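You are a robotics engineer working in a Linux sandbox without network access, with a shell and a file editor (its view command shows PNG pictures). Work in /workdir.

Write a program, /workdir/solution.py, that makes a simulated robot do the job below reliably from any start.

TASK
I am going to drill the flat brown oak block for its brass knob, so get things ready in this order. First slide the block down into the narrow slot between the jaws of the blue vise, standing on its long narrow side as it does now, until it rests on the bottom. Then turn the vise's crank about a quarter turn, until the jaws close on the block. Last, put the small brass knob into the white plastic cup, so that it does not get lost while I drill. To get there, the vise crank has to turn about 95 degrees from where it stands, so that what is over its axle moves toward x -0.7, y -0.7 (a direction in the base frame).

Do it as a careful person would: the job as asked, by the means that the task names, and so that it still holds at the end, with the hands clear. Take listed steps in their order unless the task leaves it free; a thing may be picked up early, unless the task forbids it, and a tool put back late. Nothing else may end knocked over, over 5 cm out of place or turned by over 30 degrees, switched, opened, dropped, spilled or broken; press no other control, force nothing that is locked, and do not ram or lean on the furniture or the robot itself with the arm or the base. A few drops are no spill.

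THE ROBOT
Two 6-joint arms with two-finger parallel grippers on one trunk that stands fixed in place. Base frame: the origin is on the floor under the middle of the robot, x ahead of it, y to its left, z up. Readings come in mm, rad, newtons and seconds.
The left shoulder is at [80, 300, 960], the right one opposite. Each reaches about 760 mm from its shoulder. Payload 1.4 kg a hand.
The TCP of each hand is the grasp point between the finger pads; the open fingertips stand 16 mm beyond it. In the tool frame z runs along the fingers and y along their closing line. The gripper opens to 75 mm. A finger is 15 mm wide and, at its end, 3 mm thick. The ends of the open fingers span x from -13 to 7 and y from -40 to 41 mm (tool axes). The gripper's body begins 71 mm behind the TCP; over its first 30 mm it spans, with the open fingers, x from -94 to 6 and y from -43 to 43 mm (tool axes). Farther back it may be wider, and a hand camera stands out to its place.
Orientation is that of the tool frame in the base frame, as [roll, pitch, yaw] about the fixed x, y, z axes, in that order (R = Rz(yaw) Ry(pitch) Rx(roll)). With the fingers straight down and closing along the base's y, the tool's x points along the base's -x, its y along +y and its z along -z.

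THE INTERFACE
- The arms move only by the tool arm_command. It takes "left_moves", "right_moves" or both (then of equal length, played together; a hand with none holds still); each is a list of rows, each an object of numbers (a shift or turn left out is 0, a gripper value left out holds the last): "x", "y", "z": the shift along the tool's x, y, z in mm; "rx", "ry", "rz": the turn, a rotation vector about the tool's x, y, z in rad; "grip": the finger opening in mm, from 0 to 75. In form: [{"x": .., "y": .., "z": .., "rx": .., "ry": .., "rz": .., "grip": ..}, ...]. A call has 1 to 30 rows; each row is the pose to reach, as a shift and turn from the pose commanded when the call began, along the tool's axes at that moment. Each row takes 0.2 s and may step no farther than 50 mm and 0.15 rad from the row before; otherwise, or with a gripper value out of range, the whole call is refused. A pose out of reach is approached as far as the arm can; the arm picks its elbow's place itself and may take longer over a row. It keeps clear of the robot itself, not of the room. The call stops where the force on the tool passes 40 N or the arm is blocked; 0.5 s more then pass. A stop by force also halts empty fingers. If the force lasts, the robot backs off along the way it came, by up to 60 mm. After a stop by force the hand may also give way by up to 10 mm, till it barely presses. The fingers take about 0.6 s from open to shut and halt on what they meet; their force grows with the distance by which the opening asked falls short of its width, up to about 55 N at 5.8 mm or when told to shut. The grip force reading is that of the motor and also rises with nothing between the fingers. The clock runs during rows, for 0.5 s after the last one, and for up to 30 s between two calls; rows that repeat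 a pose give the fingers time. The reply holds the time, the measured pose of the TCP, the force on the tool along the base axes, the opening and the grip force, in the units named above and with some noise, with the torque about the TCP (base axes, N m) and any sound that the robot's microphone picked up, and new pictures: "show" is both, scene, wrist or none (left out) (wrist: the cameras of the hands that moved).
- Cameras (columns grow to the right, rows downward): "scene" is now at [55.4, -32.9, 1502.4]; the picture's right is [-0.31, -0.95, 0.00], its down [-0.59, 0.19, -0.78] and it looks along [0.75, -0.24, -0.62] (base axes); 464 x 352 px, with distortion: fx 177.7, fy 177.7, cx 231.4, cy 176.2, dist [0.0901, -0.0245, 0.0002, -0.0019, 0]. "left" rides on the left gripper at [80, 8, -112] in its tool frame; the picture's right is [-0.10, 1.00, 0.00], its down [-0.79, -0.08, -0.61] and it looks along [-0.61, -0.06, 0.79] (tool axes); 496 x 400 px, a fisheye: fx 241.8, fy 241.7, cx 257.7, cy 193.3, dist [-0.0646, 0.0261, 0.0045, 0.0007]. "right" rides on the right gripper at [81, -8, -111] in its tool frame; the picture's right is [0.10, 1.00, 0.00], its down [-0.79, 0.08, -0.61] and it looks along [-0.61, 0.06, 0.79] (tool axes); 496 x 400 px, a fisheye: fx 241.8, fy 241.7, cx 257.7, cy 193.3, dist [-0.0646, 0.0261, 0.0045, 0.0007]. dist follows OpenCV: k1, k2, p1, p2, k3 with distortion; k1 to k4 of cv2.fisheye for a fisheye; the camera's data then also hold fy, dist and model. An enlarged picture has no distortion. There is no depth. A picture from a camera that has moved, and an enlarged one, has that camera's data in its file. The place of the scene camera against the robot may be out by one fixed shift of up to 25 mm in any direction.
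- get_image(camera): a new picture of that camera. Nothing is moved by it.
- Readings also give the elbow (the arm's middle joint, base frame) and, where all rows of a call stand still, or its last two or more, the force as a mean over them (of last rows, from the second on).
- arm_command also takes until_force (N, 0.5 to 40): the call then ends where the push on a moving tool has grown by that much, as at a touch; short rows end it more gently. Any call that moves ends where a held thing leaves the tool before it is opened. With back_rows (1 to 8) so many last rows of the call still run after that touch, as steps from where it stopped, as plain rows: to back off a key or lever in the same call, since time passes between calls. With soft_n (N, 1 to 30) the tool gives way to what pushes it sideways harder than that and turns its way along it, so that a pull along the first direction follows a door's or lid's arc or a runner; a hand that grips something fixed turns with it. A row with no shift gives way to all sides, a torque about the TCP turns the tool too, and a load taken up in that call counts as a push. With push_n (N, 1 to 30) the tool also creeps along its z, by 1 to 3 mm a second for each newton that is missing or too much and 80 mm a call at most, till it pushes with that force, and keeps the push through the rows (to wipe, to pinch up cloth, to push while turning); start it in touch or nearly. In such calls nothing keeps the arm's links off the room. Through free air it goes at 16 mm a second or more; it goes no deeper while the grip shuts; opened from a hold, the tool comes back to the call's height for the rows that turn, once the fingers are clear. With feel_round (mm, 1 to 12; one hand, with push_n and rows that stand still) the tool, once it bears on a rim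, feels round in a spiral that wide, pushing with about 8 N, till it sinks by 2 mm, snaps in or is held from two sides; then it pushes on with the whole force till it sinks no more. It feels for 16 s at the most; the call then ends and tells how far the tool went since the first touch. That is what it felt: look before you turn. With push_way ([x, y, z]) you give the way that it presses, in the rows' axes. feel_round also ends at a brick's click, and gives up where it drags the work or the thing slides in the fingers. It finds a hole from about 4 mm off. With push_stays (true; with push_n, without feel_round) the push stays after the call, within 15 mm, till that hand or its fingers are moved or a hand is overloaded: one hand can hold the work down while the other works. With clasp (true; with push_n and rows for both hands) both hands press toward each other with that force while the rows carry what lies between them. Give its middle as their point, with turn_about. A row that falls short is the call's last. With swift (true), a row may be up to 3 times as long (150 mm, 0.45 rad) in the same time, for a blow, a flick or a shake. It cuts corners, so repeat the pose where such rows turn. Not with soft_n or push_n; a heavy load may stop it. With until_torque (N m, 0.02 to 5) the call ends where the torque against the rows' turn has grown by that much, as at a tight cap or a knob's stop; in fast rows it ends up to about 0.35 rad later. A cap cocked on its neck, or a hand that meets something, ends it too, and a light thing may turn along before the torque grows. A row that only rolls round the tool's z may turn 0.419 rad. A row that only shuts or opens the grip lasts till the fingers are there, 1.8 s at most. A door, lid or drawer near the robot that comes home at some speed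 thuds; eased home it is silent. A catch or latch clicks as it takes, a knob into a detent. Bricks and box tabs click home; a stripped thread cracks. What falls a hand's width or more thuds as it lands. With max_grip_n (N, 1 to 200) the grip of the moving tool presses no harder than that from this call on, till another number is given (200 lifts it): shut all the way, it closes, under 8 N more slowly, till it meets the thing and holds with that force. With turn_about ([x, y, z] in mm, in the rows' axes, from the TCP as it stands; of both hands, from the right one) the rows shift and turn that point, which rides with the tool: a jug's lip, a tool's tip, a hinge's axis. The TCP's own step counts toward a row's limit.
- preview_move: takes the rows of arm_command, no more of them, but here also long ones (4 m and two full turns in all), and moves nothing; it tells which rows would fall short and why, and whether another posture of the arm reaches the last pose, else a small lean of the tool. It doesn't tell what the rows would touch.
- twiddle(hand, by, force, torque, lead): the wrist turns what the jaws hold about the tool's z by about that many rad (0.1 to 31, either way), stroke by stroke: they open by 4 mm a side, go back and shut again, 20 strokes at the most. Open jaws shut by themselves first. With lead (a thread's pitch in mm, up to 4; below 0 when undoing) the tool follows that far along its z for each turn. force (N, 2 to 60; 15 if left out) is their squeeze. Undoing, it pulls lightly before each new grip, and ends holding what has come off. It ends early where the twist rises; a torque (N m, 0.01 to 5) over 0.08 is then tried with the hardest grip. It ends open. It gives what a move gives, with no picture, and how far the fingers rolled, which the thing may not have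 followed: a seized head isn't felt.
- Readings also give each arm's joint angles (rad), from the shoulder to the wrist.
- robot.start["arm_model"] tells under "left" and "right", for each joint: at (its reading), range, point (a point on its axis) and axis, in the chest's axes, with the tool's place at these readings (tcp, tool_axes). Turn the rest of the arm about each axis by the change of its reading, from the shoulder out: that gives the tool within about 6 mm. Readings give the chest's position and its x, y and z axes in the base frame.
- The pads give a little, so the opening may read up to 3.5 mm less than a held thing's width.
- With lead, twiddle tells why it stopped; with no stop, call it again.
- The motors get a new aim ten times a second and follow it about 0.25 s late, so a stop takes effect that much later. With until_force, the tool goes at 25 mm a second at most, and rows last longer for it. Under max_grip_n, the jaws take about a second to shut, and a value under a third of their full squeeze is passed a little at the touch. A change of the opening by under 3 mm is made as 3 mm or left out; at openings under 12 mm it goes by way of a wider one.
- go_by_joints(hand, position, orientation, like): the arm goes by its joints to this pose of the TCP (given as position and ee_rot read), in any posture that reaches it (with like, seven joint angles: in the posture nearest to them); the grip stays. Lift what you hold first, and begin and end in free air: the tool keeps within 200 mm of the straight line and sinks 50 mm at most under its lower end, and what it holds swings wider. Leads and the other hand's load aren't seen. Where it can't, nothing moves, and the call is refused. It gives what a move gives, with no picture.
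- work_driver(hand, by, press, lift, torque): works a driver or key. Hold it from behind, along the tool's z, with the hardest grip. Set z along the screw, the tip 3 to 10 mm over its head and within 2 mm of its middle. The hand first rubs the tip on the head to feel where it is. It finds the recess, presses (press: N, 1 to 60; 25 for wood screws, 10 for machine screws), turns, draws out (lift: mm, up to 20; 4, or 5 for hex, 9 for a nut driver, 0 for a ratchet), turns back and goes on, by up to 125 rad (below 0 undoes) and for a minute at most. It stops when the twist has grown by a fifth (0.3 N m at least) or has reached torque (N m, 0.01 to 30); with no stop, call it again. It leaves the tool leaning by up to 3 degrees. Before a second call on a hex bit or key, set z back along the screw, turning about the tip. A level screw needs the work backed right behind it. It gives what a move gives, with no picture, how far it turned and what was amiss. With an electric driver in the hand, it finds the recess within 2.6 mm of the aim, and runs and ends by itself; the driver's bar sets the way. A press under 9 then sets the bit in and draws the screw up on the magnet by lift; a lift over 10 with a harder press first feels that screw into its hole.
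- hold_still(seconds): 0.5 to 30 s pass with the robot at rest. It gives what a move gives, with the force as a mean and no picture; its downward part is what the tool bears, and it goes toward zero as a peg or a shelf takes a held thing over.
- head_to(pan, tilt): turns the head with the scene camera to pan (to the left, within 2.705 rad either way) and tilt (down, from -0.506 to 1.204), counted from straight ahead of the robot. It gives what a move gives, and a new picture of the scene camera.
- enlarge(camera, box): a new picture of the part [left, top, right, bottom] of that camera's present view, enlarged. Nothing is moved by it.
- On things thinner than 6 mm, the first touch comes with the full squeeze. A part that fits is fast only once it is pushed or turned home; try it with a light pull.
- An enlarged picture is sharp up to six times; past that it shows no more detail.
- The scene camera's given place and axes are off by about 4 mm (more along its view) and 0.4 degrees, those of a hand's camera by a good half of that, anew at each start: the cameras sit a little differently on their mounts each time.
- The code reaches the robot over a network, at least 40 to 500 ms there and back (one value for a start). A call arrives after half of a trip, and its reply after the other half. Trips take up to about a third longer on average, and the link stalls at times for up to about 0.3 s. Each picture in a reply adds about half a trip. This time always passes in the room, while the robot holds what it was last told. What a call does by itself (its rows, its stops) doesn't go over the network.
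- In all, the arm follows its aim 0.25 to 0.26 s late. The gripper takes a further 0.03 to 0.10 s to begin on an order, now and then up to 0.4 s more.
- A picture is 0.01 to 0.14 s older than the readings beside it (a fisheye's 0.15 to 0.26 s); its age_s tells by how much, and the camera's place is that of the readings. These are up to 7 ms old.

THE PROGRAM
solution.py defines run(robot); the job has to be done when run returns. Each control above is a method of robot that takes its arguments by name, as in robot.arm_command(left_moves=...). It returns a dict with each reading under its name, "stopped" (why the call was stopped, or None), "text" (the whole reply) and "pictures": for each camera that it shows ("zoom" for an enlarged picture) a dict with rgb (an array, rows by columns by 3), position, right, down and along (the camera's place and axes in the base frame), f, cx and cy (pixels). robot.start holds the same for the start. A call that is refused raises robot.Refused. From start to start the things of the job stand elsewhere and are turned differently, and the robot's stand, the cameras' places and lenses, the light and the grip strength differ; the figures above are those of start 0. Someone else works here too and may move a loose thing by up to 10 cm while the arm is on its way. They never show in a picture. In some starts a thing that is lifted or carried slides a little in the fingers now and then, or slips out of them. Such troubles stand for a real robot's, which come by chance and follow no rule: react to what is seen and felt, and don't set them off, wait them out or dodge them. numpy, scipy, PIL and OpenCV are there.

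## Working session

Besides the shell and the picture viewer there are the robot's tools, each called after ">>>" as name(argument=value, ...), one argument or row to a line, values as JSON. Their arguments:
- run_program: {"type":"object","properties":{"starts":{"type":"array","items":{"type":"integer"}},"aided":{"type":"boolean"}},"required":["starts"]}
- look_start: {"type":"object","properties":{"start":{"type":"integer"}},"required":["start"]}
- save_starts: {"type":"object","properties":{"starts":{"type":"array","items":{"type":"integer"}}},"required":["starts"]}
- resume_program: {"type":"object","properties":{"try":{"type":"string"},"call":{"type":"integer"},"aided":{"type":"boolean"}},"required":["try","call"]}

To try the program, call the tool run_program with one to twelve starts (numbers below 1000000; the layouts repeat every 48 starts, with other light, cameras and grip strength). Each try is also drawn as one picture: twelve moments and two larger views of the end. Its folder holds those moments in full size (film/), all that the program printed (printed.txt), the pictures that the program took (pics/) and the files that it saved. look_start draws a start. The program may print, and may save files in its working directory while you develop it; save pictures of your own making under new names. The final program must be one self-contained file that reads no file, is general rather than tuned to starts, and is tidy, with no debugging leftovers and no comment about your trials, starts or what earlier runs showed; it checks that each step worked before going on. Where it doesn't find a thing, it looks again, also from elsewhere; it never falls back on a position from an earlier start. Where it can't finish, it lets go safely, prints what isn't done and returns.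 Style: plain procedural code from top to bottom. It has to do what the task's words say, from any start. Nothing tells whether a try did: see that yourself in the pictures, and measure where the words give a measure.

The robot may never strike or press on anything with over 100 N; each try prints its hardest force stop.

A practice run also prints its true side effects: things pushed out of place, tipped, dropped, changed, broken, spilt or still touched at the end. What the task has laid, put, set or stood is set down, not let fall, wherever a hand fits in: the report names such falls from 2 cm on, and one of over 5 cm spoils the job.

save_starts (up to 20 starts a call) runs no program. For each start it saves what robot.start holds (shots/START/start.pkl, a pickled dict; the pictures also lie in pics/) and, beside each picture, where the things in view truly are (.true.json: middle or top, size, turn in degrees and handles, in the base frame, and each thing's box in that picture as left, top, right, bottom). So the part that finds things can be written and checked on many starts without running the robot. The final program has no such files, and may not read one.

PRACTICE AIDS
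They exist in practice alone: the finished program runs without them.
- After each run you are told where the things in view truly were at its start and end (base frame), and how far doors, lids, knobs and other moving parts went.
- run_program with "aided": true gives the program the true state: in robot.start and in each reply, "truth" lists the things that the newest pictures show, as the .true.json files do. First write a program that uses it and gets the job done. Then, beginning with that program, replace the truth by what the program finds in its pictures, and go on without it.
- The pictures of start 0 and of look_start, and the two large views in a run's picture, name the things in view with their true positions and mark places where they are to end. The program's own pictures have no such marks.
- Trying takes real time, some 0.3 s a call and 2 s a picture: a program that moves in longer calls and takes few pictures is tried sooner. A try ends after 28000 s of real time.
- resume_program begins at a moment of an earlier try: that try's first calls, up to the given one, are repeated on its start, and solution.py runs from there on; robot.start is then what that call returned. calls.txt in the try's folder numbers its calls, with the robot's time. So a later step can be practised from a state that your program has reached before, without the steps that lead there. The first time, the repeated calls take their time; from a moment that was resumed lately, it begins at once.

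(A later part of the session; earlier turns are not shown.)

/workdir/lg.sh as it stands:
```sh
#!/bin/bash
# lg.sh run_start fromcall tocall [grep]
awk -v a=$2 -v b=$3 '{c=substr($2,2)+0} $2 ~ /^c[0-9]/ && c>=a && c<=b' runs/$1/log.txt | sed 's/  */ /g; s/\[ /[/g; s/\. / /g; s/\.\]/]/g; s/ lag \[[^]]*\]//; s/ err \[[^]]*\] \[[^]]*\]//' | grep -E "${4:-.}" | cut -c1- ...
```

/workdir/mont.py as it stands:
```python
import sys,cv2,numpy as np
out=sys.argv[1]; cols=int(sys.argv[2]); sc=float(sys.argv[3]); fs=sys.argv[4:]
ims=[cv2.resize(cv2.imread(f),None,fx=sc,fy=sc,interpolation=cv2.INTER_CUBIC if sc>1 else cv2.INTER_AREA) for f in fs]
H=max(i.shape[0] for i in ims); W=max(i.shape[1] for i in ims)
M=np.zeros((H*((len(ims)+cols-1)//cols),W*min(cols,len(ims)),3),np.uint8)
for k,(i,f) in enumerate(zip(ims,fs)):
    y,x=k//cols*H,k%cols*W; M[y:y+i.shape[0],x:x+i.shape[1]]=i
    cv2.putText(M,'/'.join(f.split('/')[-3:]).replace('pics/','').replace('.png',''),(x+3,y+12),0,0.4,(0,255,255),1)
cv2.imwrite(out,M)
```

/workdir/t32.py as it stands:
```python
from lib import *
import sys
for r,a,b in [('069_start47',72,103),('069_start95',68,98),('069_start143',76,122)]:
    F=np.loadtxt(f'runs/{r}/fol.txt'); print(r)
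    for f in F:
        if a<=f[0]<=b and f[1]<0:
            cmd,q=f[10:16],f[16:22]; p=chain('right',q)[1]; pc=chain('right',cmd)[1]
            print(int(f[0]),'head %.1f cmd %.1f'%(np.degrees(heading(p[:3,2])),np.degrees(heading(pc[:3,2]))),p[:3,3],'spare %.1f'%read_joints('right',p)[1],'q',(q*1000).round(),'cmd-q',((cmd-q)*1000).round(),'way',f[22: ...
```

>>> run_program(
  starts=[42,186,1027,1056,1023,52,72,26,74,10,19,21],
  aided=true,
)

```text
start 42: the program ran to its end; ended at 236 s after 211 calls; force stops 0; side effects: none; picture: runs/072_start42/film.png
truly, at the start (base frame, mm): oak block middle [595.0, -141.0, 917.0], turned -150.0 degrees; vise jaws top [696.0, -31.0, 958.0], turned -135.0 degrees; vise crank middle [589.0, 75.0, 960.0], turned to 0.0 degrees (shut 0.0, open 360.0); cabinet knob middle [515.0, -351.0, 893.0], turned -52.0 degrees; oil measuring cup middle [710.0, -246.0, 930.0], turned 95.0 degrees; drive sprocket middle [449.0, -442.0, 886.0], turned 45.0 degrees; drive sprocket middle [350.0, -541.0, 886.0], turned 45.0 degrees; rag cabinet top drawer middle [596.0, -384.0, 713.0], slid to -0.0 (shut 0.0, open 392.0); valve cover middle [499.0, -633.0, 902.0], turned 45.0 degrees; vise jaw middle [664.0, 0.0, 968.0], slid to 0.0 (shut 0.0, open 42.0)
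truly, at the end (base frame, mm): oak block middle [698.0, -32.0, 995.0], turned -135.0 degrees; vise crank middle [569.0, 53.0, 926.0], turned to 96.9 degrees (shut 0.0, open 360.0); cabinet knob middle [733.0, -245.0, 897.0], turned -40.0 degrees; oil measuring cup middle [716.0, -246.0, 930.0], turned 96.0 degrees; drive sprocket middle [350.0, -541.0, 886.0], turned 45.0 degrees; drive sprocket middle [449.0, -442.0, 886.0], turned 45.0 degrees; valve cover middle [499.0, -633.0, 902.0], turned 45.0 degrees
truly, parts that move: vise crank turns from 0 (shut) to 360 (open) degrees: 0 at the start, -0.1 to 96.9 on the way, 96.9 at the end; rag cabinet top drawer slides from 0 (shut) to 392 (open) mm: -0 at the start, -0 to -0 on the way, -0 at the end; vise jaw slides from 0 (shut) to 42 (open) mm: 0 at the start, 0 to 1.3 on the way, 1.3 at the end; spray bottle trigger turns from 0 (shut) to 20 (open) degrees: -0 at the start, -0 to -0 on the way, -0 at the end; rag cabinet second drawer slides from 0 (shut) to 392 (open) mm: 0 at the start, 0 to 0 on the way, 0 at the end; hand cleaner pump slides from 0 (shut) to 15 (open) mm: -0 at the start, -0 to -0 on the way, -0 at the end
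 81.8 c84 SLIP block 1.9 s after grip [  32.7 -157.8   21.3] yaw -45.1 tilt 3.2 | true [  28.3 -166.7  -41. ] yaw -43 tilt 0
Trouble: the block has slipped out of the fingers
Done.
t 235 calls 211  81.8 c84 STOP row 5 (right hand): the held thing left the tool; the comman

start 186: the program ran to its end; ended at 236 s after 166 calls; force stops 0; side effects: none; picture: runs/072_start186/film.png
truly, at the start (base frame, mm): oak block middle [595.0, -141.0, 917.0], turned -150.0 degrees; vise jaws top [696.0, -31.0, 958.0], turned -135.0 degrees; vise crank middle [589.0, 75.0, 960.0], turned to 0.0 degrees (shut 0.0, open 360.0); cabinet knob middle [515.0, -351.0, 893.0], turned -52.0 degrees; oil measuring cup middle [710.0, -246.0, 930.0], turned 95.0 degrees; drive sprocket middle [449.0, -442.0, 886.0], turned 45.0 degrees; drive sprocket middle [350.0, -541.0, 886.0], turned 45.0 degrees; rag cabinet top drawer middle [596.0, -384.0, 713.0], slid to -0.0 (shut 0.0, open 392.0); valve cover middle [499.0, -633.0, 902.0], turned 45.0 degrees; vise jaw middle [664.0, 0.0, 968.0], slid to 0.0 (shut 0.0, open 42.0)
truly, at the end (base frame, mm): oak block middle [699.0, -31.0, 995.0], turned -134.0 degrees; vise crank middle [569.0, 53.0, 926.0], turned to 97.7 degrees (shut 0.0, open 360.0); cabinet knob middle [719.0, -244.0, 897.0], turned -37.0 degrees; oil measuring cup middle [714.0, -245.0, 930.0], turned 95.0 degrees; drive sprocket middle [350.0, -541.0, 886.0], turned 45.0 degrees; drive sprocket middle [449.0, -442.0, 886.0], turned 45.0 degrees; valve cover middle [499.0, -633.0, 902.0], turned 45.0 degrees
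truly, parts that move: vise crank turns from 0 (shut) to 360 (open) degrees: 0 at the start, 0 to 97.7 on the way, 97.7 at the end; rag cabinet top drawer slides from 0 (shut) to 392 (open) mm: -0 at the start, -0 to -0 on the way, -0 at the end; vise jaw slides from 0 (shut) to 42 (open) mm: 0 at the start, 0 to 1.3 on the way, 1.3 at the end; spray bottle trigger turns from 0 (shut) to 20 (open) degrees: -0 at the start, -0 to -0 on the way, -0 at the end; rag cabinet second drawer slides from 0 (shut) to 392 (open) mm: 0 at the start, 0 to 0 on the way, 0 at the end; hand cleaner pump slides from 0 (shut) to 15 (open) mm: -0 at the start, -0 to -0 on the way, -0 at the end
Done.
t 233 calls 166

start 1027: the program ran to its end; ended at 236 s after 185 calls; force stops 0; side effects: none; picture: runs/072_start1027/film.png
truly, at the start (base frame, mm): oak block middle [561.0, -175.0, 917.0], turned 45.0 degrees; vise jaws top [767.0, 40.0, 958.0], turned -135.0 degrees; vise crank middle [660.0, 146.0, 960.0], turned to 0.0 degrees (shut 0.0, open 360.0); cabinet knob middle [488.0, -281.0, 893.0], turned -131.0 degrees; oil measuring cup middle [658.0, -365.0, 930.0], turned 59.0 degrees; drive sprocket middle [426.0, -465.0, 886.0], turned 45.0 degrees; drive sprocket middle [327.0, -564.0, 886.0], turned 45.0 degrees; valve cover middle [476.0, -655.0, 902.0], turned 45.0 degrees; rag cabinet top drawer middle [667.0, -313.0, 713.0], slid to -0.0 (shut 0.0, open 392.0); vise jaw middle [735.0, 71.0, 968.0], slid to 0.0 (shut 0.0, open 42.0)
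truly, at the end (base frame, mm): oak block middle [769.0, 43.0, 995.0], turned 45.0 degrees; vise crank middle [640.0, 124.0, 927.0], turned to 96.5 degrees (shut 0.0, open 360.0); cabinet knob middle [676.0, -374.0, 897.0], turned -31.0 degrees; oil measuring cup middle [665.0, -368.0, 930.0], turned 58.0 degrees; drive sprocket middle [327.0, -564.0, 886.0], turned 45.0 degrees; drive sprocket middle [426.0, -465.0, 886.0], turned 45.0 degrees; valve cover middle [476.0, -655.0, 902.0], turned 45.0 degrees; washer heat dial middle [34.0, -713.0, 800.0], turned to -0.0 degrees (shut 0.0, open 80.0)
truly, parts that move: vise crank turns from 0 (shut) to 360 (open) degrees: 0 at the start, 0 to 96.5 on the way, 96.5 at the end; rag cabinet top drawer slides from 0 (shut) to 392 (open) mm: -0 at the start, -0 to -0 on the way, -0 at the end; vise jaw slides from 0 (shut) to 42 (open) mm: 0 at the start, 0 to 1.3 on the way, 1.2 at the end; rag cabinet second drawer slides from 0 (shut) to 392 (open) mm: 0 at the start, 0 to 0 on the way, 0 at the end; washer heat dial turns from 0 (shut) to 80 (open) degrees: -0 at the start, -0 to -0 on the way, -0 at the end; spray bottle trigger turns from 0 (shut) to 20 (open) degrees: -0 at the start, -0 to -0 on the way, -0 at the end; hand cleaner pump slides from 0 (shut) to 15 (open) mm: -0 at the start, -0 to -0 on the way, -0 at the end
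Done.
t 235 calls 185

start 1056: the program ran to its end; ended at 195 s after 177 calls; force stops 0; side effects: none; picture: runs/072_start1056/film.png
truly, at the start (base frame, mm): oak block middle [625.0, -195.0, 917.0], turned -123.0 degrees; vise jaws top [731.0, -66.0, 958.0], turned -135.0 degrees; vise crank middle [625.0, 40.0, 960.0], turned to 0.0 degrees (shut 0.0, open 360.0); cabinet knob middle [595.0, -343.0, 893.0], turned 73.0 degrees; oil measuring cup middle [728.0, -378.0, 930.0], turned 27.0 degrees; drive sprocket middle [508.0, -454.0, 886.0], turned 45.0 degrees; drive sprocket middle [409.0, -553.0, 886.0], turned 45.0 degrees; rag cabinet top drawer middle [631.0, -419.0, 713.0], slid to -0.0 (shut 0.0, open 392.0); valve cover middle [557.0, -645.0, 902.0], turned 45.0 degrees; vise jaw middle [700.0, -35.0, 968.0], slid to 0.0 (shut 0.0, open 42.0)
truly, at the end (base frame, mm): oak block middle [734.0, -65.0, 995.0], turned -133.0 degrees; vise crank middle [605.0, 18.0, 925.0], turned to 98.9 degrees (shut 0.0, open 360.0); cabinet knob middle [734.0, -377.0, 897.0], turned 106.0 degrees; oil measuring cup middle [729.0, -379.0, 930.0], turned 25.0 degrees; drive sprocket middle [409.0, -553.0, 886.0], turned 45.0 degrees; drive sprocket middle [508.0, -454.0, 886.0], turned 45.0 degrees; valve cover middle [557.0, -645.0, 902.0], turned 45.0 degrees; washer heat dial middle [-1.0, -819.0, 800.0], turned to -0.0 degrees (shut 0.0, open 80.0)
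truly, parts that move: vise crank turns from 0 (shut) to 360 (open) degrees: 0 at the start, -0.1 to 98.9 on the way, 98.9 at the end; rag cabinet top drawer slides from 0 (shut) to 392 (open) mm: -0 at the start, -0 to -0 on the way, -0 at the end; vise jaw slides from 0 (shut) to 42 (open) mm: 0 at the start, 0 to 1.2 on the way, 1.2 at the end; washer heat dial turns from 0 (shut) to 80 (open) degrees: -0 at the start, -0 to -0 on the way, -0 at the end; spray bottle trigger turns from 0 (shut) to 20 (open) degrees: -0 at the start, -0 to -0 on the way, -0 at the end; rag cabinet second drawer slides from 0 (shut) to 392 (open) mm: 0 at the start, 0 to 0 on the way, 0 at the end; hand cleaner pump slides from 0 (shut) to 15 (open) mm: -0 at the start, -0 to -0 on the way, -0 at the end
Trouble: the knob is not where it was
Done.
t 194 calls 177 114.5 c111 STOP row 4 (left hand): the arm was blocked (hand on something o

start 1023: the program ran to its end; ended at 193 s after 157 calls; force stops 0; side effects: none; picture: runs/072_start1023/film.png
truly, at the start (base frame, mm): oak block middle [622.0, -136.0, 917.0], turned 90.0 degrees; vise jaws top [731.0, 4.0, 958.0], turned -135.0 degrees; vise crank middle [625.0, 111.0, 960.0], turned to 0.0 degrees (shut 0.0, open 360.0); cabinet knob middle [524.0, -244.0, 893.0], turned -22.0 degrees; oil measuring cup middle [716.0, -308.0, 930.0], turned -33.0 degrees; drive sprocket middle [481.0, -410.0, 886.0], turned 45.0 degrees; drive sprocket middle [382.0, -509.0, 886.0], turned 45.0 degrees; rag cabinet top drawer middle [631.0, -349.0, 713.0], slid to -0.0 (shut 0.0, open 392.0); valve cover middle [530.0, -601.0, 902.0], turned 45.0 degrees; vise jaw middle [700.0, 36.0, 968.0], slid to 0.0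 (shut 0.0, open 42.0)
truly, at the end (base frame, mm): oak block middle [735.0, 3.0, 995.0], turned 45.0 degrees; vise crank middle [605.0, 89.0, 927.0], turned to 95.0 degrees (shut 0.0, open 360.0); cabinet knob middle [717.0, -312.0, 897.0], turned -27.0 degrees; oil measuring cup middle [715.0, -308.0, 930.0], turned -33.0 degrees; drive sprocket middle [382.0, -509.0, 886.0], turned 45.0 degrees; drive sprocket middle [481.0, -410.0, 886.0], turned 45.0 degrees; valve cover middle [530.0, -601.0, 902.0], turned 45.0 degrees; washer heat dial middle [-1.0, -748.0, 800.0], turned to -0.0 degrees (shut 0.0, open 80.0)
truly, parts that move: vise crank turns from 0 (shut) to 360 (open) degrees: 0 at the start, 0 to 95 on the way, 95 at the end; rag cabinet top drawer slides from 0 (shut) to 392 (open) mm: -0 at the start, -0 to -0 on the way, -0 at the end; vise jaw slides from 0 (shut) to 42 (open) mm: 0 at the start, 0 to 1.2 on the way, 1.2 at the end; washer heat dial turns from 0 (shut) to 80 (open) degrees: -0 at the start, -0 to -0 on the way, -0 at the end; rag cabinet second drawer slides from 0 (shut) to 392 (open) mm: 0 at the start, 0 to 0 on the way, 0 at the end; spray bottle trigger turns from 0 (shut) to 20 (open) degrees: -0 at the start, -0 to -0 on the way, -0 at the end
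Done.
t 192 calls 157

start 52: the program ran to its end; ended at 172 s after 138 calls; force stops 0; side effects: none; picture: runs/072_start52/film.png
truly, at the start (base frame, mm): oak block middle [590.0, 99.0, 917.0], turned 167.0 degrees; vise jaws top [564.0, 270.0, 958.0], turned -90.0 degrees; vise crank middle [413.0, 270.0, 960.0], turned to 0.0 degrees (shut 0.0, open 360.0); cabinet knob middle [678.0, -190.0, 893.0], turned -132.0 degrees; oil measuring cup middle [662.0, -76.0, 930.0], turned -163.0 degrees; vise jaw middle [519.0, 270.0, 968.0], slid to 0.0 (shut 0.0, open 42.0); drive sprocket middle [680.0, -326.0, 886.0], turned 90.0 degrees; drive sprocket middle [680.0, -466.0, 886.0], turned 90.0 degrees
truly, at the end (base frame, mm): oak block middle [564.0, 269.0, 995.0], turned -96.0 degrees; vise crank middle [415.0, 240.0, 926.0], turned to 98.6 degrees (shut 0.0, open 360.0); cabinet knob middle [680.0, -78.0, 898.0], turned -81.0 degrees; oil measuring cup middle [664.0, -74.0, 930.0], turned -163.0 degrees; vise jaw middle [521.0, 270.0, 968.0], slid to 1.2 (shut 0.0, open 42.0)
truly, parts that move: vise crank turns from 0 (shut) to 360 (open) degrees: 0 at the start, -0.2 to 98.6 on the way, 98.6 at the end; vise jaw slides from 0 (shut) to 42 (open) mm: 0 at the start, 0 to 1.2 on the way, 1.2 at the end; rag cabinet top drawer slides from 0 (shut) to 392 (open) mm: -0 at the start, -0 to -0 on the way, -0 at the end; spray bottle trigger turns from 0 (shut) to 20 (open) degrees: -0 at the start, -0 to -0 on the way, -0 at the end; rag cabinet second drawer slides from 0 (shut) to 392 (open) mm: 0 at the start, 0 to 0 on the way, 0 at the end
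Done.
t 171 calls 138

start 72: the program ran to its end; ended at 278 s after 181 calls; force stops 0; side effects: none; picture: runs/072_start72/film.png
truly, at the start (base frame, mm): oak block middle [570.0, -21.0, 917.0], turned 90.0 degrees; vise jaws top [564.0, 270.0, 958.0], turned -90.0 degrees; vise crank middle [413.0, 270.0, 960.0], turned to 0.0 degrees (shut 0.0, open 360.0); cabinet knob middle [583.0, -131.0, 893.0], turned -176.0 degrees; oil measuring cup middle [751.0, -198.0, 930.0], turned -95.0 degrees; vise jaw middle [519.0, 270.0, 968.0], slid to 0.0 (shut 0.0, open 42.0); drive sprocket middle [680.0, -321.0, 886.0], turned 90.0 degrees; drive sprocket middle [680.0, -461.0, 886.0], turned 90.0 degrees; sponge middle [734.0, 321.0, 896.0]
truly, at the end (base frame, mm): oak block middle [565.0, 269.0, 995.0], turned 85.0 degrees; vise crank middle [415.0, 240.0, 926.0], turned to 97.5 degrees (shut 0.0, open 360.0); cabinet knob middle [752.0, -200.0, 897.0], turned 172.0 degrees; oil measuring cup middle [751.0, -198.0, 930.0], turned -95.0 degrees; vise jaw middle [521.0, 270.0, 968.0], slid to 1.2 (shut 0.0, open 42.0)
truly, parts that move: vise crank turns from 0 (shut) to 360 (open) degrees: 0 at the start, 0 to 97.8 on the way, 97.5 at the end; vise jaw slides from 0 (shut) to 42 (open) mm: 0 at the start, 0 to 1.2 on the way, 1.2 at the end; rag cabinet top drawer slides from 0 (shut) to 392 (open) mm: -0 at the start, -0 to -0 on the way, -0 at the end; rag cabinet second drawer slides from 0 (shut) to 392 (open) mm: 0 at the start, 0 to 0 on the way, 0 at the end; spray bottle trigger turns from 0 (shut) to 20 (open) degrees: -0 at the start, -0 to -0 on the way, -0 at the end
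Trouble: the cup is not where it was
Done.
t 275 calls 181

start 26: the program ran to its end; ended at 283 s after 163 calls; force stops 0; side effects: none; picture: runs/072_start26/film.png
truly, at the start (base frame, mm): oak block middle [574.0, -56.0, 917.0], turned -81.0 degrees; vise jaws top [564.0, 270.0, 958.0], turned -90.0 degrees; vise crank middle [413.0, 270.0, 960.0], turned to 0.0 degrees (shut 0.0, open 360.0); cabinet knob middle [571.0, -201.0, 893.0], turned -32.0 degrees; oil measuring cup middle [726.0, -144.0, 930.0], turned -142.0 degrees; vise jaw middle [519.0, 270.0, 968.0], slid to 0.0 (shut 0.0, open 42.0); drive sprocket middle [680.0, -314.0, 886.0], turned 90.0 degrees; drive sprocket middle [680.0, -454.0, 886.0], turned 90.0 degrees; sponge middle [734.0, 321.0, 896.0]
truly, at the end (base frame, mm): oak block middle [562.0, 270.0, 995.0], turned -93.0 degrees; vise crank middle [415.0, 240.0, 927.0], turned to 96.7 degrees (shut 0.0, open 360.0); cabinet knob middle [716.0, -143.0, 897.0], turned -72.0 degrees; oil measuring cup middle [726.0, -146.0, 930.0], turned -141.0 degrees; vise jaw middle [521.0, 270.0, 968.0], slid to 1.2 (shut 0.0, open 42.0)
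truly, parts that move: vise crank turns from 0 (shut) to 360 (open) degrees: 0 at the start, -0.5 to 97 on the way, 96.7 at the end; vise jaw slides from 0 (shut) to 42 (open) mm: 0 at the start, 0 to 1.2 on the way, 1.2 at the end; rag cabinet top drawer slides from 0 (shut) to 392 (open) mm: -0 at the start, -0 to -0 on the way, -0 at the end; rag cabinet second drawer slides from 0 (shut) to 392 (open) mm: 0 at the start, 0 to 0 on the way, 0 at the end; spray bottle trigger turns from 0 (shut) to 20 (open) degrees: -0 at the start, -0 to -0 on the way, -0 at the end
Done.
t 279 calls 163

start 74: the program ran to its end; ended at 225 s after 189 calls; force stops 0; side effects: none; picture: runs/072_start74/film.png
truly, at the start (base frame, mm): oak block middle [574.0, -56.0, 917.0], turned -81.0 degrees; vise jaws top [564.0, 270.0, 958.0], turned -90.0 degrees; vise crank middle [413.0, 270.0, 960.0], turned to 0.0 degrees (shut 0.0, open 360.0); cabinet knob middle [571.0, -201.0, 893.0], turned -32.0 degrees; oil measuring cup middle [726.0, -144.0, 930.0], turned -142.0 degrees; vise jaw middle [519.0, 270.0, 968.0], slid to 0.0 (shut 0.0, open 42.0); drive sprocket middle [680.0, -314.0, 886.0], turned 90.0 degrees; drive sprocket middle [680.0, -454.0, 886.0], turned 90.0 degrees; sponge middle [734.0, 321.0, 896.0]
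truly, at the end (base frame, mm): oak block middle [565.0, 273.0, 995.0], turned -95.0 degrees; vise crank middle [415.0, 240.0, 926.0], turned to 97.1 degrees (shut 0.0, open 360.0); cabinet knob middle [736.0, -143.0, 897.0], turned -112.0 degrees; oil measuring cup middle [729.0, -143.0, 930.0], turned -142.0 degrees; vise jaw middle [521.0, 270.0, 968.0], slid to 1.3 (shut 0.0, open 42.0)
truly, parts that move: vise crank turns from 0 (shut) to 360 (open) degrees: 0 at the start, -0.1 to 97.5 on the way, 97.1 at the end; vise jaw slides from 0 (shut) to 42 (open) mm: 0 at the start, 0 to 1.3 on the way, 1.3 at the end; rag cabinet top drawer slides from 0 (shut) to 392 (open) mm: -0 at the start, -0 to -0 on the way, -0 at the end; rag cabinet second drawer slides from 0 (shut) to 392 (open) mm: 0 at the start, 0 to 0 on the way, 0 at the end; spray bottle trigger turns from 0 (shut) to 20 (open) degrees: -0 at the start, -0 to -0 on the way, -0 at the end
Done.
t 224 calls 189

start 10: the program ran to its end; ended at 170 s after 157 calls; force stops 1, the hardest at 40 N; side effects: none; picture: runs/072_start10/film.png
truly, at the start (base frame, mm): oak block middle [604.0, -157.0, 917.0], turned -156.0 degrees; vise jaws top [767.0, 40.0, 958.0], turned -135.0 degrees; vise crank middle [660.0, 146.0, 960.0], turned to 0.0 degrees (shut 0.0, open 360.0); cabinet knob middle [508.0, -267.0, 893.0], turned -23.0 degrees; oil measuring cup middle [663.0, -372.0, 930.0], turned -85.0 degrees; drive sprocket middle [436.0, -455.0, 886.0], turned 45.0 degrees; drive sprocket middle [337.0, -554.0, 886.0], turned 45.0 degrees; valve cover middle [486.0, -646.0, 902.0], turned 45.0 degrees; rag cabinet top drawer middle [667.0, -313.0, 713.0], slid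 to -0.0 (shut 0.0, open 392.0); vise jaw middle [735.0, 71.0, 968.0], slid to 0.0 (shut 0.0, open 42.0)
truly, at the end (base frame, mm): oak block middle [771.0, 39.0, 995.0], turned -134.0 degrees; vise crank middle [640.0, 124.0, 926.0], turned to 96.8 degrees (shut 0.0, open 360.0); cabinet knob middle [679.0, -371.0, 897.0], turned 150.0 degrees; oil measuring cup middle [676.0, -373.0, 930.0], turned -86.0 degrees; drive sprocket middle [337.0, -554.0, 886.0], turned 45.0 degrees; drive sprocket middle [436.0, -455.0, 886.0], turned 45.0 degrees; valve cover middle [486.0, -646.0, 902.0], turned 45.0 degrees; washer heat dial middle [34.0, -713.0, 800.0], turned to -0.0 degrees (shut 0.0, open 80.0)
truly, parts that move: vise crank turns from 0 (shut) to 360 (open) degrees: 0 at the start, -0.2 to 96.8 on the way, 96.8 at the end; rag cabinet top drawer slides from 0 (shut) to 392 (open) mm: -0 at the start, -0 to -0 on the way, -0 at the end; vise jaw slides from 0 (shut) to 42 (open) mm: 0 at the start, 0 to 1.2 on the way, 1.2 at the end; washer heat dial turns from 0 (shut) to 80 (open) degrees: -0 at the start, -0 to -0 on the way, -0 at the end; rag cabinet second drawer slides from 0 (shut) to 392 (open) mm: 0 at the start, 0 to 0 on the way, 0 at the end; spray bottle trigger turns from 0 (shut) to 20 (open) degrees: -0 at the start, -0 to -0 on the way, -0 at the end; hand cleaner pump slides from 0 (shut) to 15 (open) mm: -0 at the start, -0 to -0 on the way, -0 at the end
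Done.
t 170 calls 157 150.8 c139 STOP row 1 (right hand):  40 N (the readings are from after the

start 19: the program ran to its end; ended at 254 s after 164 calls; force stops 0; side effects: none; picture: runs/072_start19/film.png
truly, at the start (base frame, mm): oak block middle [561.0, -175.0, 917.0], turned 45.0 degrees; vise jaws top [767.0, 40.0, 958.0], turned -135.0 degrees; vise crank middle [660.0, 146.0, 960.0], turned to 0.0 degrees (shut 0.0, open 360.0); cabinet knob middle [488.0, -281.0, 893.0], turned -131.0 degrees; oil measuring cup middle [658.0, -365.0, 930.0], turned 59.0 degrees; drive sprocket middle [426.0, -465.0, 886.0], turned 45.0 degrees; drive sprocket middle [327.0, -564.0, 886.0], turned 45.0 degrees; valve cover middle [476.0, -655.0, 902.0], turned 45.0 degrees; rag cabinet top drawer middle [667.0, -313.0, 713.0], slid to -0.0 (shut 0.0, open 392.0); vise jaw middle [735.0, 71.0, 968.0], slid to 0.0 (shut 0.0, open 42.0)
truly, at the end (base frame, mm): oak block middle [771.0, 40.0, 995.0], turned 45.0 degrees; vise crank middle [640.0, 124.0, 927.0], turned to 95.8 degrees (shut 0.0, open 360.0); cabinet knob middle [673.0, -368.0, 897.0], turned -139.0 degrees; oil measuring cup middle [661.0, -365.0, 930.0], turned 59.0 degrees; drive sprocket middle [327.0, -564.0, 886.0], turned 45.0 degrees; drive sprocket middle [426.0, -465.0, 886.0], turned 45.0 degrees; valve cover middle [476.0, -655.0, 902.0], turned 45.0 degrees; washer heat dial middle [34.0, -713.0, 800.0], turned to -0.0 degrees (shut 0.0, open 80.0)
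truly, parts that move: vise crank turns from 0 (shut) to 360 (open) degrees: 0 at the start, 0 to 95.8 on the way, 95.8 at the end; rag cabinet top drawer slides from 0 (shut) to 392 (open) mm: -0 at the start, -0 to -0 on the way, -0 at the end; vise jaw slides from 0 (shut) to 42 (open) mm: 0 at the start, 0 to 1.2 on the way, 1.2 at the end; washer heat dial turns from 0 (shut) to 80 (open) degrees: -0 at the start, -0 to -0 on the way, -0 at the end; rag cabinet second drawer slides from 0 (shut) to 392 (open) mm: 0 at the start, 0 to 0 on the way, 0 at the end; spray bottle trigger turns from 0 (shut) to 20 (open) degrees: -0 at the start, -0 to -0 on the way, -0 at the end
Done.
t 251 calls 164

start 21: the program ran to its end; ended at 358 s after 454 calls; force stops 4, the hardest at 40 N; side effects: oak block is still touched; picture: runs/072_start21/film.png
truly, at the start (base frame, mm): oak block middle [627.0, -134.0, 917.0], turned -132.0 degrees; vise jaws top [767.0, 40.0, 958.0], turned -135.0 degrees; vise crank middle [660.0, 146.0, 960.0], turned to 0.0 degrees (shut 0.0, open 360.0); cabinet knob middle [485.0, -262.0, 893.0], turned -172.0 degrees; oil measuring cup middle [711.0, -221.0, 930.0], turned 76.0 degrees; drive sprocket middle [497.0, -394.0, 886.0], turned 45.0 degrees; drive sprocket middle [398.0, -493.0, 886.0], turned 45.0 degrees; valve cover middle [547.0, -585.0, 902.0], turned 45.0 degrees; rag cabinet top drawer middle [667.0, -313.0, 713.0], slid to -0.0 (shut 0.0, open 392.0); vise jaw middle [735.0, 71.0, 968.0], slid to 0.0 (shut 0.0, open 42.0)
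truly, at the end (base frame, mm): oak block middle [223.0, -502.0, 1072.0], turned 125.0 degrees; vise jaws top [767.0, 40.0, 958.0], turned -135.0 degrees; vise crank middle [660.0, 146.0, 960.0], turned to 0.0 degrees (shut 0.0, open 360.0); cabinet knob middle [485.0, -262.0, 893.0], turned -172.0 degrees; oil measuring cup middle [711.0, -221.0, 930.0], turned 76.0 degrees; drive sprocket middle [398.0, -493.0, 886.0], turned 45.0 degrees; drive sprocket middle [497.0, -394.0, 886.0], turned 45.0 degrees; valve cover middle [547.0, -585.0, 902.0], turned 45.0 degrees; washer heat dial middle [34.0, -713.0, 800.0], turned to -0.0 degrees (shut 0.0, open 80.0)
truly, parts that move: vise crank turns from 0 (shut) to 360 (open) degrees: 0 at the start, 0 to 0 on the way, 0 at the end; rag cabinet top drawer slides from 0 (shut) to 392 (open) mm: -0 at the start, -0 to -0 on the way, -0 at the end; vise jaw slides from 0 (shut) to 42 (open) mm: 0 at the start, 0 to 0 on the way, 0 at the end; spray bottle trigger turns from 0 (shut) to 20 (open) degrees: -0 at the start, -0 to -0 on the way, -0 at the end; washer heat dial turns from 0 (shut) to 80 (open) degrees: -0 at the start, -0 to -0 on the way, -0 at the end
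Trouble: stopped in row 3 (right hand): the force on the tool passed its limit at 40 N (the readings are from after the stop); the commanded pose is now the measured one
While clearing the hands: stopped in row 3 (right hand): the force on the tool passed its limit at 40 N (the readings are from after the stop); the commanded pose is now the measured one
While clearing the hands: stopped in row 3 (right hand): the force on the tool passed its limit at 40 N (the readings are from after the stop); the commanded pose is now the measured one
While clearing the hands: stopped in row 4 (right hand): the force on the tool passed its limit at 40 N (the readings are from after the stop); the commanded pose is now the measured one
Trouble: the block is not to be seen
While clearing the hands: a pose is out of the arm's reach
While clearing the hands: a pose is out of the arm's reach
While clearing the hands: a pose is out of the arm's reach
Trouble: the block is not to be seen
While clearing the hands: a pose is out of the arm's reach
While clearing the hands: a pose is out of the arm's reach
While clearing the hands: a pose is out of the arm's reach
Trouble: the block is not to be seen
While clearing the hands: a pose is out of the arm's reach
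While clearing the hands: a pose is out of the arm's reach
While clearing the hands: a pose is out of the arm's reach
Trouble: the block is not to be seen
While clearing the hands: a pose is out of the arm's reach
While clearing the hands: a pose is out of the arm's reach
While clearing the hands: a pose is out of the arm's reach
Trouble: the block is not to be seen
While clearing the hands: a pose is out of the arm's reach
While clearing the hands: a pose is out of the arm's reach
While clearing the hands: a pose is out of the arm's reach
Not done: the block is not in the vise, the crank is not turned, the knob is not in the cup.
t 358 calls 454  71.3 c70 STOP row 3 (right hand):  40 N (the readings are from after the;  75.8 c74 STOP row 3 (right hand):  40 N (the readings are from after the;  80.9 c78 STOP row 3 (right hand):  40 N (the readings are from after the;  85.8 c82 STOP row 4 (right hand):  40 N (the readings are from after the
```

```bash
cd /workdir; ./lg.sh 072_start21 45 100 | cut -c1-170; echo; ./lg.sh 072_start10 130 148| cut -c1-170; echo; ./lg.sh 072_start1056 100 116 | cut -c1-200
```

```text
 44.8 c45 find knob True [10.7 -413.5 -64.5] | true [14.1 -412.4 -65 ]
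 44.8 c47 find block True [29.4 -217.9 -39.1] yaw -44.1 tilt 0.0 | true [33.2 -215.1 -41 ] yaw -44 tilt 0
 44.8 c47 right plan askew 0 pitch 48 back -2 to [15 -160 -40.5]
 49.5 c48 grip 58.0 -> 57.5
 55.5 c49 travel right 26 room 148 59 63
 55.5 c50 sight block sup 0.97 0.92 d [-0.4 -1.7 -1.2] S6 [31.2 -216.3 -39.2] yaw -44.0 tilt 0.0 | true [33.2 -215.1 -41 ] yaw -44 tilt 0 op 57.5
 57.8 c52 move [17 -231 23] miss [0.6 -0 -2.3] 0.4 F [-6 -2 -3]
 57.8 c53 sight block sup 0.95 0.91 d [-0.6 3 -1 ] S4 [32.2 -215.7 -39.9] yaw -43.6 tilt 0.0 | true [33.2 -215.1 -41 ] yaw -44 tilt 0 op 57.5
 59.5 c54 move [34 -214 -17] miss [-0.1 -0.6 -1.2] 0.1 F [-2 0 0]
 59.5 c55 sight block sup 0.95 0.88 d [-0 -0.2 -1.6] S2 [32.9 -215.3 -40.3] yaw -44.0 tilt 0.0 | true [33.2 -215.1 -41 ] yaw -44 tilt 0 op 57.5
 61.3 c57 move [34 -214 -18] miss [0.3 0.5 1.3] 0.2 F [-2 -1 0]
 61.3 c58 sight block sup 0.98 0.88 d [-0.2 -0.6 -1 ] S1 [33 -214.6 -41.1] yaw -44.3 tilt 0.0 | true [33.2 -215.1 -41 ] yaw -44 tilt 0 op 57.5
 64.0 c61 move [35 -213 -19] miss [0.5 0.3 0.8] 0.2 F [-12 -4 -3]
 64.0 c62 sight block sup 0.97 0.84 d [0.2 -1.5 -2.5] S3 [33.3 -214.4 -41.6] yaw -44.4 tilt 0.0 | true [33.2 -215.1 -41 ] yaw -44 tilt 0 op 57.5
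 65.8 c63 grip 0 -> 29.6
 67.0 c64 move [36 -212 3] miss [0.8 1.2 5.8] 0.6 F [-1 -1 -2]
 68.4 c65 move [17 -158 3] miss [2.6 3.8 5.5] 1.6 F [-12 -6 -4]
 68.4 c67 NOSIGHT block sup 0.97 0.22 0.35 0.93 d [0.3 -2 0.1] S3 [17.8 -155.6 -15.1] yaw -44.9 tilt 1.6 | true [12 -168.4 -39 ] yaw -44 tilt 2 op 29.6
 68.4 c69 sight block sup 0.91 0.90 0.54 0.90 d [-4.7 4.7 -24.2] S6 [11.2 -167.5 -39.6] yaw -47.3 tilt 2.0 | true [12 -168.4 -39 ] yaw -44 tilt 2 op 29.6
 71.3 c70 STOP stopped in row 3 (right hand): the force on the tool passed its limit at 40 N (the readings are from after the
 71.3 c70 TROUBLE in move stopped in row 3 (right hand): the force on the tool passed its limit at 40 N (t
 72.1 c71 grip 0 -> 29.6
 73.5 c72 move [10 -186 -3] miss [-1.2 -0.5 10.8] 1.2 F [-3 -1 -2]
 74.5 c73 move [16 -170 -3] miss [1 0.5 -1.9] 0.3 F [-11 -3 -4]
 75.8 c74 STOP stopped in row 3 (right hand): the force on the tool passed its limit at 40 N (the readings are from after the
 75.8 c74 TROUBLE in move stopped in row 3 (right hand): the force on the tool passed its limit at 40 N (t
 76.6 c75 grip 0 -> 29.6
 78.2 c76 move [11 -190 -3] miss [-2.2 -2.6 11.1] 0.7 F [-6 -1 -3]
 79.4 c77 move [16 -170 -3] miss [0.3 -0 -3.2] 0.2 F [-12 -5 -5]
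 80.9 c78 STOP stopped in row 3 (right hand): the force on the tool passed its limit at 40 N (the readings are from after the
 80.9 c78 TROUBLE in move stopped in row 3 (right hand): the force on the tool passed its limit at 40 N (t
 82.0 c79 grip 0 -> 29.6
 83.2 c80 move [14 -185 -3] miss [-2.4 -2.2 2.4] 0.7 F [11 5 0]
 84.2 c81 move [16 -170 -3] miss [-0.1 -1.6 8.1] 1.0 F [-11 -6 -3]
 85.8 c82 STOP stopped in row 4 (right hand): the force on the tool passed its limit at 40 N (the readings are from after the
 85.8 c82 TROUBLE in move stopped in row 4 (right hand): the force on the tool passed its limit at 40 N (t
 85.8 c83 inslot False 0.00 [20.1 -169.1 -24 ] yaw -41.0 tilt 4.4 | true [13.4 -165.6 -40 ] yaw -42 tilt 1
 85.8 c89 find cup False -
 85.8 c92 find knob False -
 85.8 c98 find block False [20.1 -169.1 -24 ] yaw -41.0 tilt 4.4 | true [13.4 -167 -40 ] yaw -42 tilt 0

145.0 c130 move [22 -411 -21] miss [0.9 -1.2 1.1] 0.3 F [5 0 2]
145.0 c131 sight knob sup 0.97 0.15 d [-0.1 1.5 0.7] S3 [29.9 -402.2 -64.8] | true [33.9 -399.7 -65 ] op 56.0
147.3 c133 move [26 -407 -55] miss [0.1 -0.2 -0.9] 0.3 F [1 0 1]
147.3 c134 sight knob sup 0.94 0.00 d [-2.2 -0.5 -1.5] S3 [30.6 -401.2 -64.5] | true [33.9 -399.7 -65 ] op 56.0
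148.2 c135 move [27 -406 -55] miss [0.2 -0.4 0.5] 0.3 F [-1 0 -0]
148.2 c136 sight knob sup 0.94 0.00 d [-0.7 -0.4 -0.8] S1 [30.8 -400.7 -64.4] | true [33.9 -399.7 -65 ] op 56.0
149.6 c137 move [27 -405 -67] miss [-0.5 0.6 7.7] 0.6 F [-2 -1 4]
149.6 c138 sight knob sup 0.93 0.00 d [-1.1 -1 0.9] S2 [30.8 -399.9 -64.6] | true [33.9 -399.7 -65 ] op 56.0
150.8 c139 STOP stopped in row 1 (right hand): the force on the tool passed its limit at 40 N (the readings are from after the
150.8 c139 grip 0 -> 30.1
152.4 c140 move [26 -409 -24] miss [1 0.5 -3.5] 0.3 F [1 -1 -4]
155.8 c142 move [158 -413 73] miss [0.1 -1.6 -0.1] 0.3 F [1 -0 2]
155.8 c143 sight cup sup 0.96 0.85 d [8.1 1.8 -7.9] S15 [216.1 -365.6 -28.7] | true [217.8 -364.3 -28 ] KNOB [167.4 -410.4 56.6] | true [164.8 -408.8 60 ]
158.6 c145 move [213 -368 59] miss [-0.8 1 -0.6] 0.3 F [-8 1 -4]
158.6 c146 sight cup sup 0.98 0.57 d [0.9 -0.6 1.3] S3 [215.2 -365.7 -29.1] | true [217.8 -364.3 -28 ] KNOB [218.2 -363.6 54.3] | true [216.4 -361.5 57 ]
160.9 c148 move [212 -368 34] miss [-0.3 -0.6 -1.3] 0.1 F [4 -1 0]

 97.0 c100 grip 0 -> 20.2
114.5 c111 STOP stopped in row 4 (left hand): the arm was blocked (hand on something outside); the commanded pose is now the m
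114.5 c111 TROUBLE in wind stopped in row 4 (left hand): the arm was blocked (hand on something outside); t
```

View /workdir/runs/072_start21/film.png

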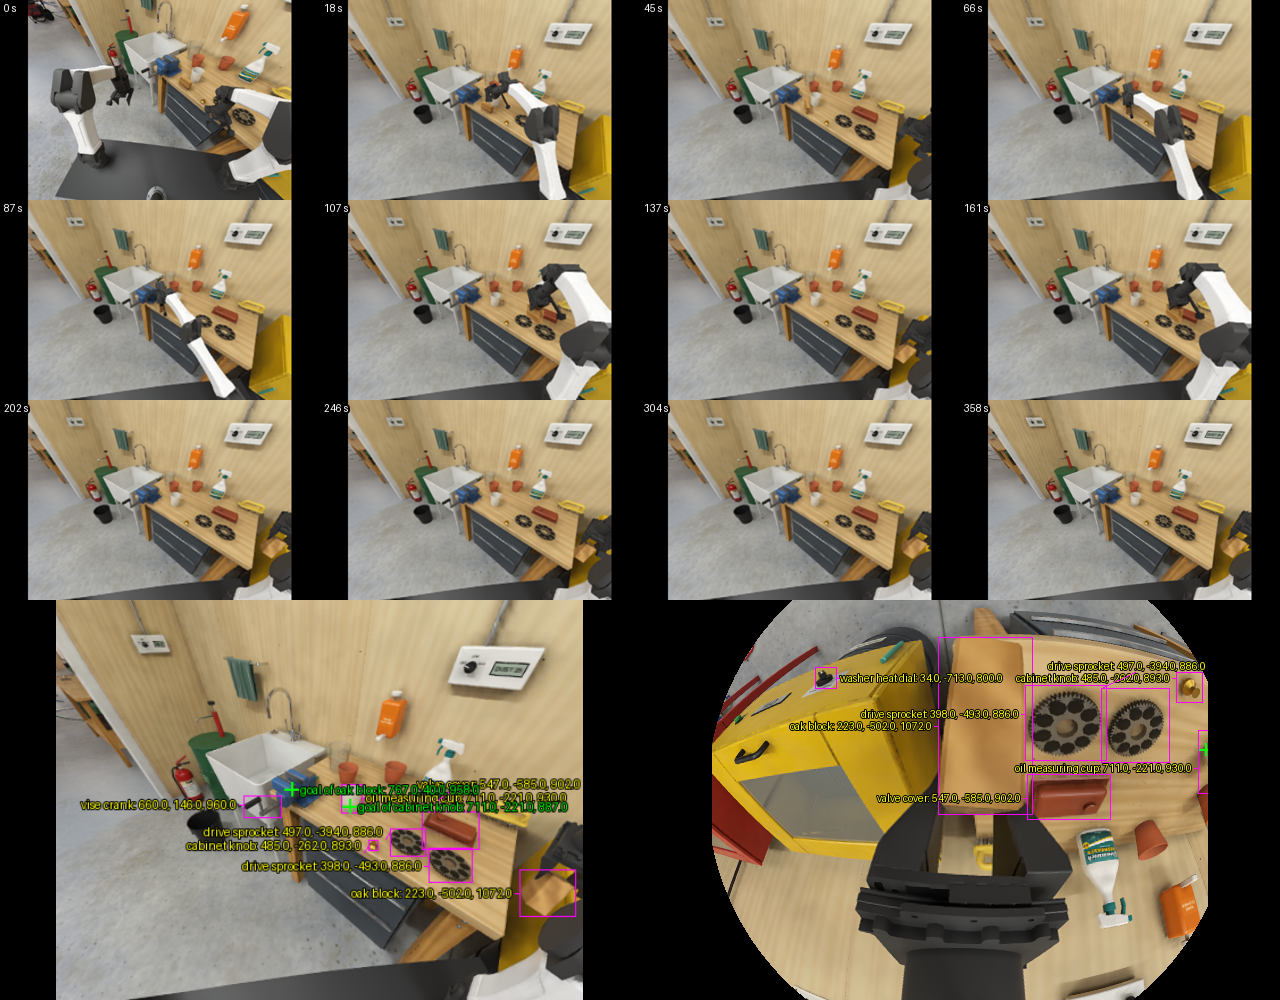

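```bash
cd /workdir; ./lg.sh 072_start21 1 46 | cut -c1-150; ls runs/072_start21/o0[67]*; python3 mont.py m.png 3 1 runs/072_start21/o062_block0.png runs/072_start21/o067_block0.png runs/072_start21/o069_block0.png runs/072_start21/o067_block1.png runs/072_start21/o069_block1.png; sed -i "s/for r,a,b in .*/for r,a,b in [('072_start21',58,82)]:/" t32.py; python3 t32.py | cut -c1-150
```

```text
 1.4 c1 OOR left row 4 (row 4: joint 4 at its end (1 is at the shoulder); short by 29.0 mm and 0.0 rad)
 7.4 c8 crank angle 0.2 true 0.0 jaw 0.0
 7.4 c9 inslot False 0.00 -
 7.4 c11 find cup True [142 -226.7 -26.9] | true [145 -223.6 -28 ]
 7.4 c13 find knob True [10.1 -413.7 -63.9] | true [14.1 -412.4 -65 ]
 7.4 c15 find block True [22 -222.6 -40.5] yaw 2.0 tilt 0.0 | true [24 -221.5 -41 ] yaw 3 tilt 0
 7.4 c15 right plan askew 0 pitch 55 back -5 to [30 -220 -40.5]
 11.8 c16 grip 58.0 -> 58.1
 17.7 c17 travel right 26 room 155 43 43
 17.7 c18 sight block sup 0.98 0.81 d [19.1 15.7 0.1] S14 [23.3 -222.9 -40.8] yaw 2.2 tilt 0.0 | true [24 -221.5 -41 ] yaw 3 tilt 0 op 58.1
 19.8 c20 move [24 -242 19] miss [0.8 -0.1 4.2] 0.9 F [12 3 2]
 19.8 c21 sight block sup 0.98 0.77 d [2.1 3.3 0.8] S5 [23 -222.5 -41 ] yaw 2.3 tilt 0.0 | true [24 -221.5 -41 ] yaw 3 tilt 0 op 58.1
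 23.1 c24 move [23 -217 -19] miss [0.2 -1.5 -5.3] 0.5 F [3 1 2]
 23.1 c25 sight block sup 0.97 0.75 d [1 -0.2 1.1] S2 [22.5 -221.9 -41.1] yaw 2.3 tilt 0.0 | true [24 -221.5 -41 ] yaw 3 tilt 0 op 58.1
 24.1 c26 move [22 -217 -19] miss [-0.1 -0.5 -0.2] 0.4 F [-3 -0 -3]
 24.1 c27 sight block sup 0.97 0.78 d [0.4 -0.5 -2 ] S3 [22.9 -221.2 -40.6] yaw 2.5 tilt 0.0 | true [24 -221.5 -41 ] yaw 3 tilt 0 op 58.1
 25.2 c28 move [23 -216 -18] miss [0.7 0.1 -0.6] 0.1 F [-3 -1 -2]
 25.2 c29 sight block sup 0.99 0.84 d [0.4 -0.4 0.1] S1 [22.5 -220.6 -40.2] yaw 3.3 tilt 0.0 | true [24 -221.5 -41 ] yaw 3 tilt 0 op 58.1
 26.6 c30 grip 0 -> 29.6
 27.6 c31 move [24 -216 3] miss [-0.8 0.6 -6.5] 0.4 F [0 -1 -4]
 30.6 c32 move [34 -216 3] miss [-2.2 -1.4 8.6] 0.8 F [-6 -4 -2]
 30.6 c34 sight block sup 0.95 0.89 0.98 0.93 d [-1.4 -0.7 4.4] S1 [28.2 -218.4 -5.3] yaw -45.6 tilt 2.7 | true [31.1 -215.8 -8 ] yaw -44 tilt 3 op 29
 33.4 c36 move [34 -217 -12] miss [0.7 0.8 2.2] 0.2 F [4 1 -0]
 34.8 c37 move [34 -217 -20] miss [2.8 1.4 4 ] 1.1 F [3 2 4]
 35.8 c38 grip 55 -> 54.4
 35.8 c38 released
 44.8 c40 travel right 30 room 61 61 149
 44.8 c41 inslot False 0.00 [32 -219.2 -42 ] yaw -44.8 tilt 0.6 | true [33.2 -215.1 -41 ] yaw -44 tilt 0
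 44.8 c43 find cup True [142.3 -226.5 -27.1] | true [145 -223.6 -28 ]
 44.8 c45 find knob True [10.7 -413.5 -64.5] | true [14.1 -412.4 -65 ]
runs/072_start21/o062_block0.png
runs/072_start21/o067_block0.png
runs/072_start21/o067_block1.png
runs/072_start21/o069_block0.png
runs/072_start21/o069_block1.png
072_start21
59 head 4.4 cmd 3.6 [ 640.1 -134.5  953.6] spare 54.7 q [ 319.  721. 1169.  367. 1759.  147.] cmd-q [ -1.  23. -25.  24.   7.   7.] way [-0.3  1.  -1.
60 head 3.7 cmd 3.2 [ 638.5 -135.   949.4] spare 53.3 q [ 321.  731. 1157.  389. 1768.  155.] cmd-q [  0.  22. -27.  18.   4.   4.] way [ 0.3  1.  -1.
61 head 3.8 cmd 3.9 [ 640.4 -134.4  952.7] spare 51.9 q [ 321.  733. 1145.  391. 1768.  154.] cmd-q [  0.  14. -17.   2.  -2.  -0.] way [ 0.3  0.4 -1.
64 head 4.1 cmd 4.3 [ 642.9 -132.2  982.1] spare 41.6 q [ 323.  728. 1049.  473. 1768.  155.] cmd-q [  1.   0. -13. -16.   3.  -1.] way [ 0.4 -0.3 -1.
65 head 4.3 cmd 3.7 [670.8 -79.4 981.8] spare 3.7 q [ 398. 1045.  480.  721. 1827.  208.] cmd-q [  4.  15. -16.   9.   9.   3.] way [ 1.  1. -1.  1.  
72 head 7.1 cmd 6.9 [ 654.5  -91.9 1011.3] spare 3.2 q [ 375.  979.  464.  827. 1765.  187.] cmd-q [ -3.  17. -19.  10.  -2.  -9.] way [-1. -1. -1.  1
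73 head 8.4 cmd 7.9 [672.  -84.8 999.5] spare 2.3 q [ 372. 1037.  431.  756. 1751.  182.] cmd-q [ -1.  43. -49.  23.   4.  -5.] way [-1.  1. -1. -1. -
76 head 7.0 cmd 7.1 [ 650.7  -95.8 1011.1] spare 2.1 q [ 370.  993.  422.  878. 1758.  180.] cmd-q [ -4.  10.   1. -13.  -3. -10.] way [-1. -1. -1.  1
77 head 8.1 cmd 8.2 [671.2 -84.6 998.2] spare 3.1 q [ 374. 1025.  459.  742. 1756.  182.] cmd-q [  1.  49. -57.  14.  -2.  -1.] way [ 0.5  1.  -1.  -1
80 head 7.1 cmd 6.9 [ 656.3  -94.5 1002.6] spare 2.4 q [ 368. 1007.  435.  845. 1756.  182.] cmd-q [ -2.  -4.   2. -16.   5.  -9.] way [-1. -1. -1.  1
81 head 8.0 cmd 7.9 [ 669.6  -85.4 1009.9] spare 3.3 q [ 375. 1002.  466.  742. 1761.  182.] cmd-q [  3.  57. -63.  11.   2.  -2.] way [ 1.   1.  -1. 
```

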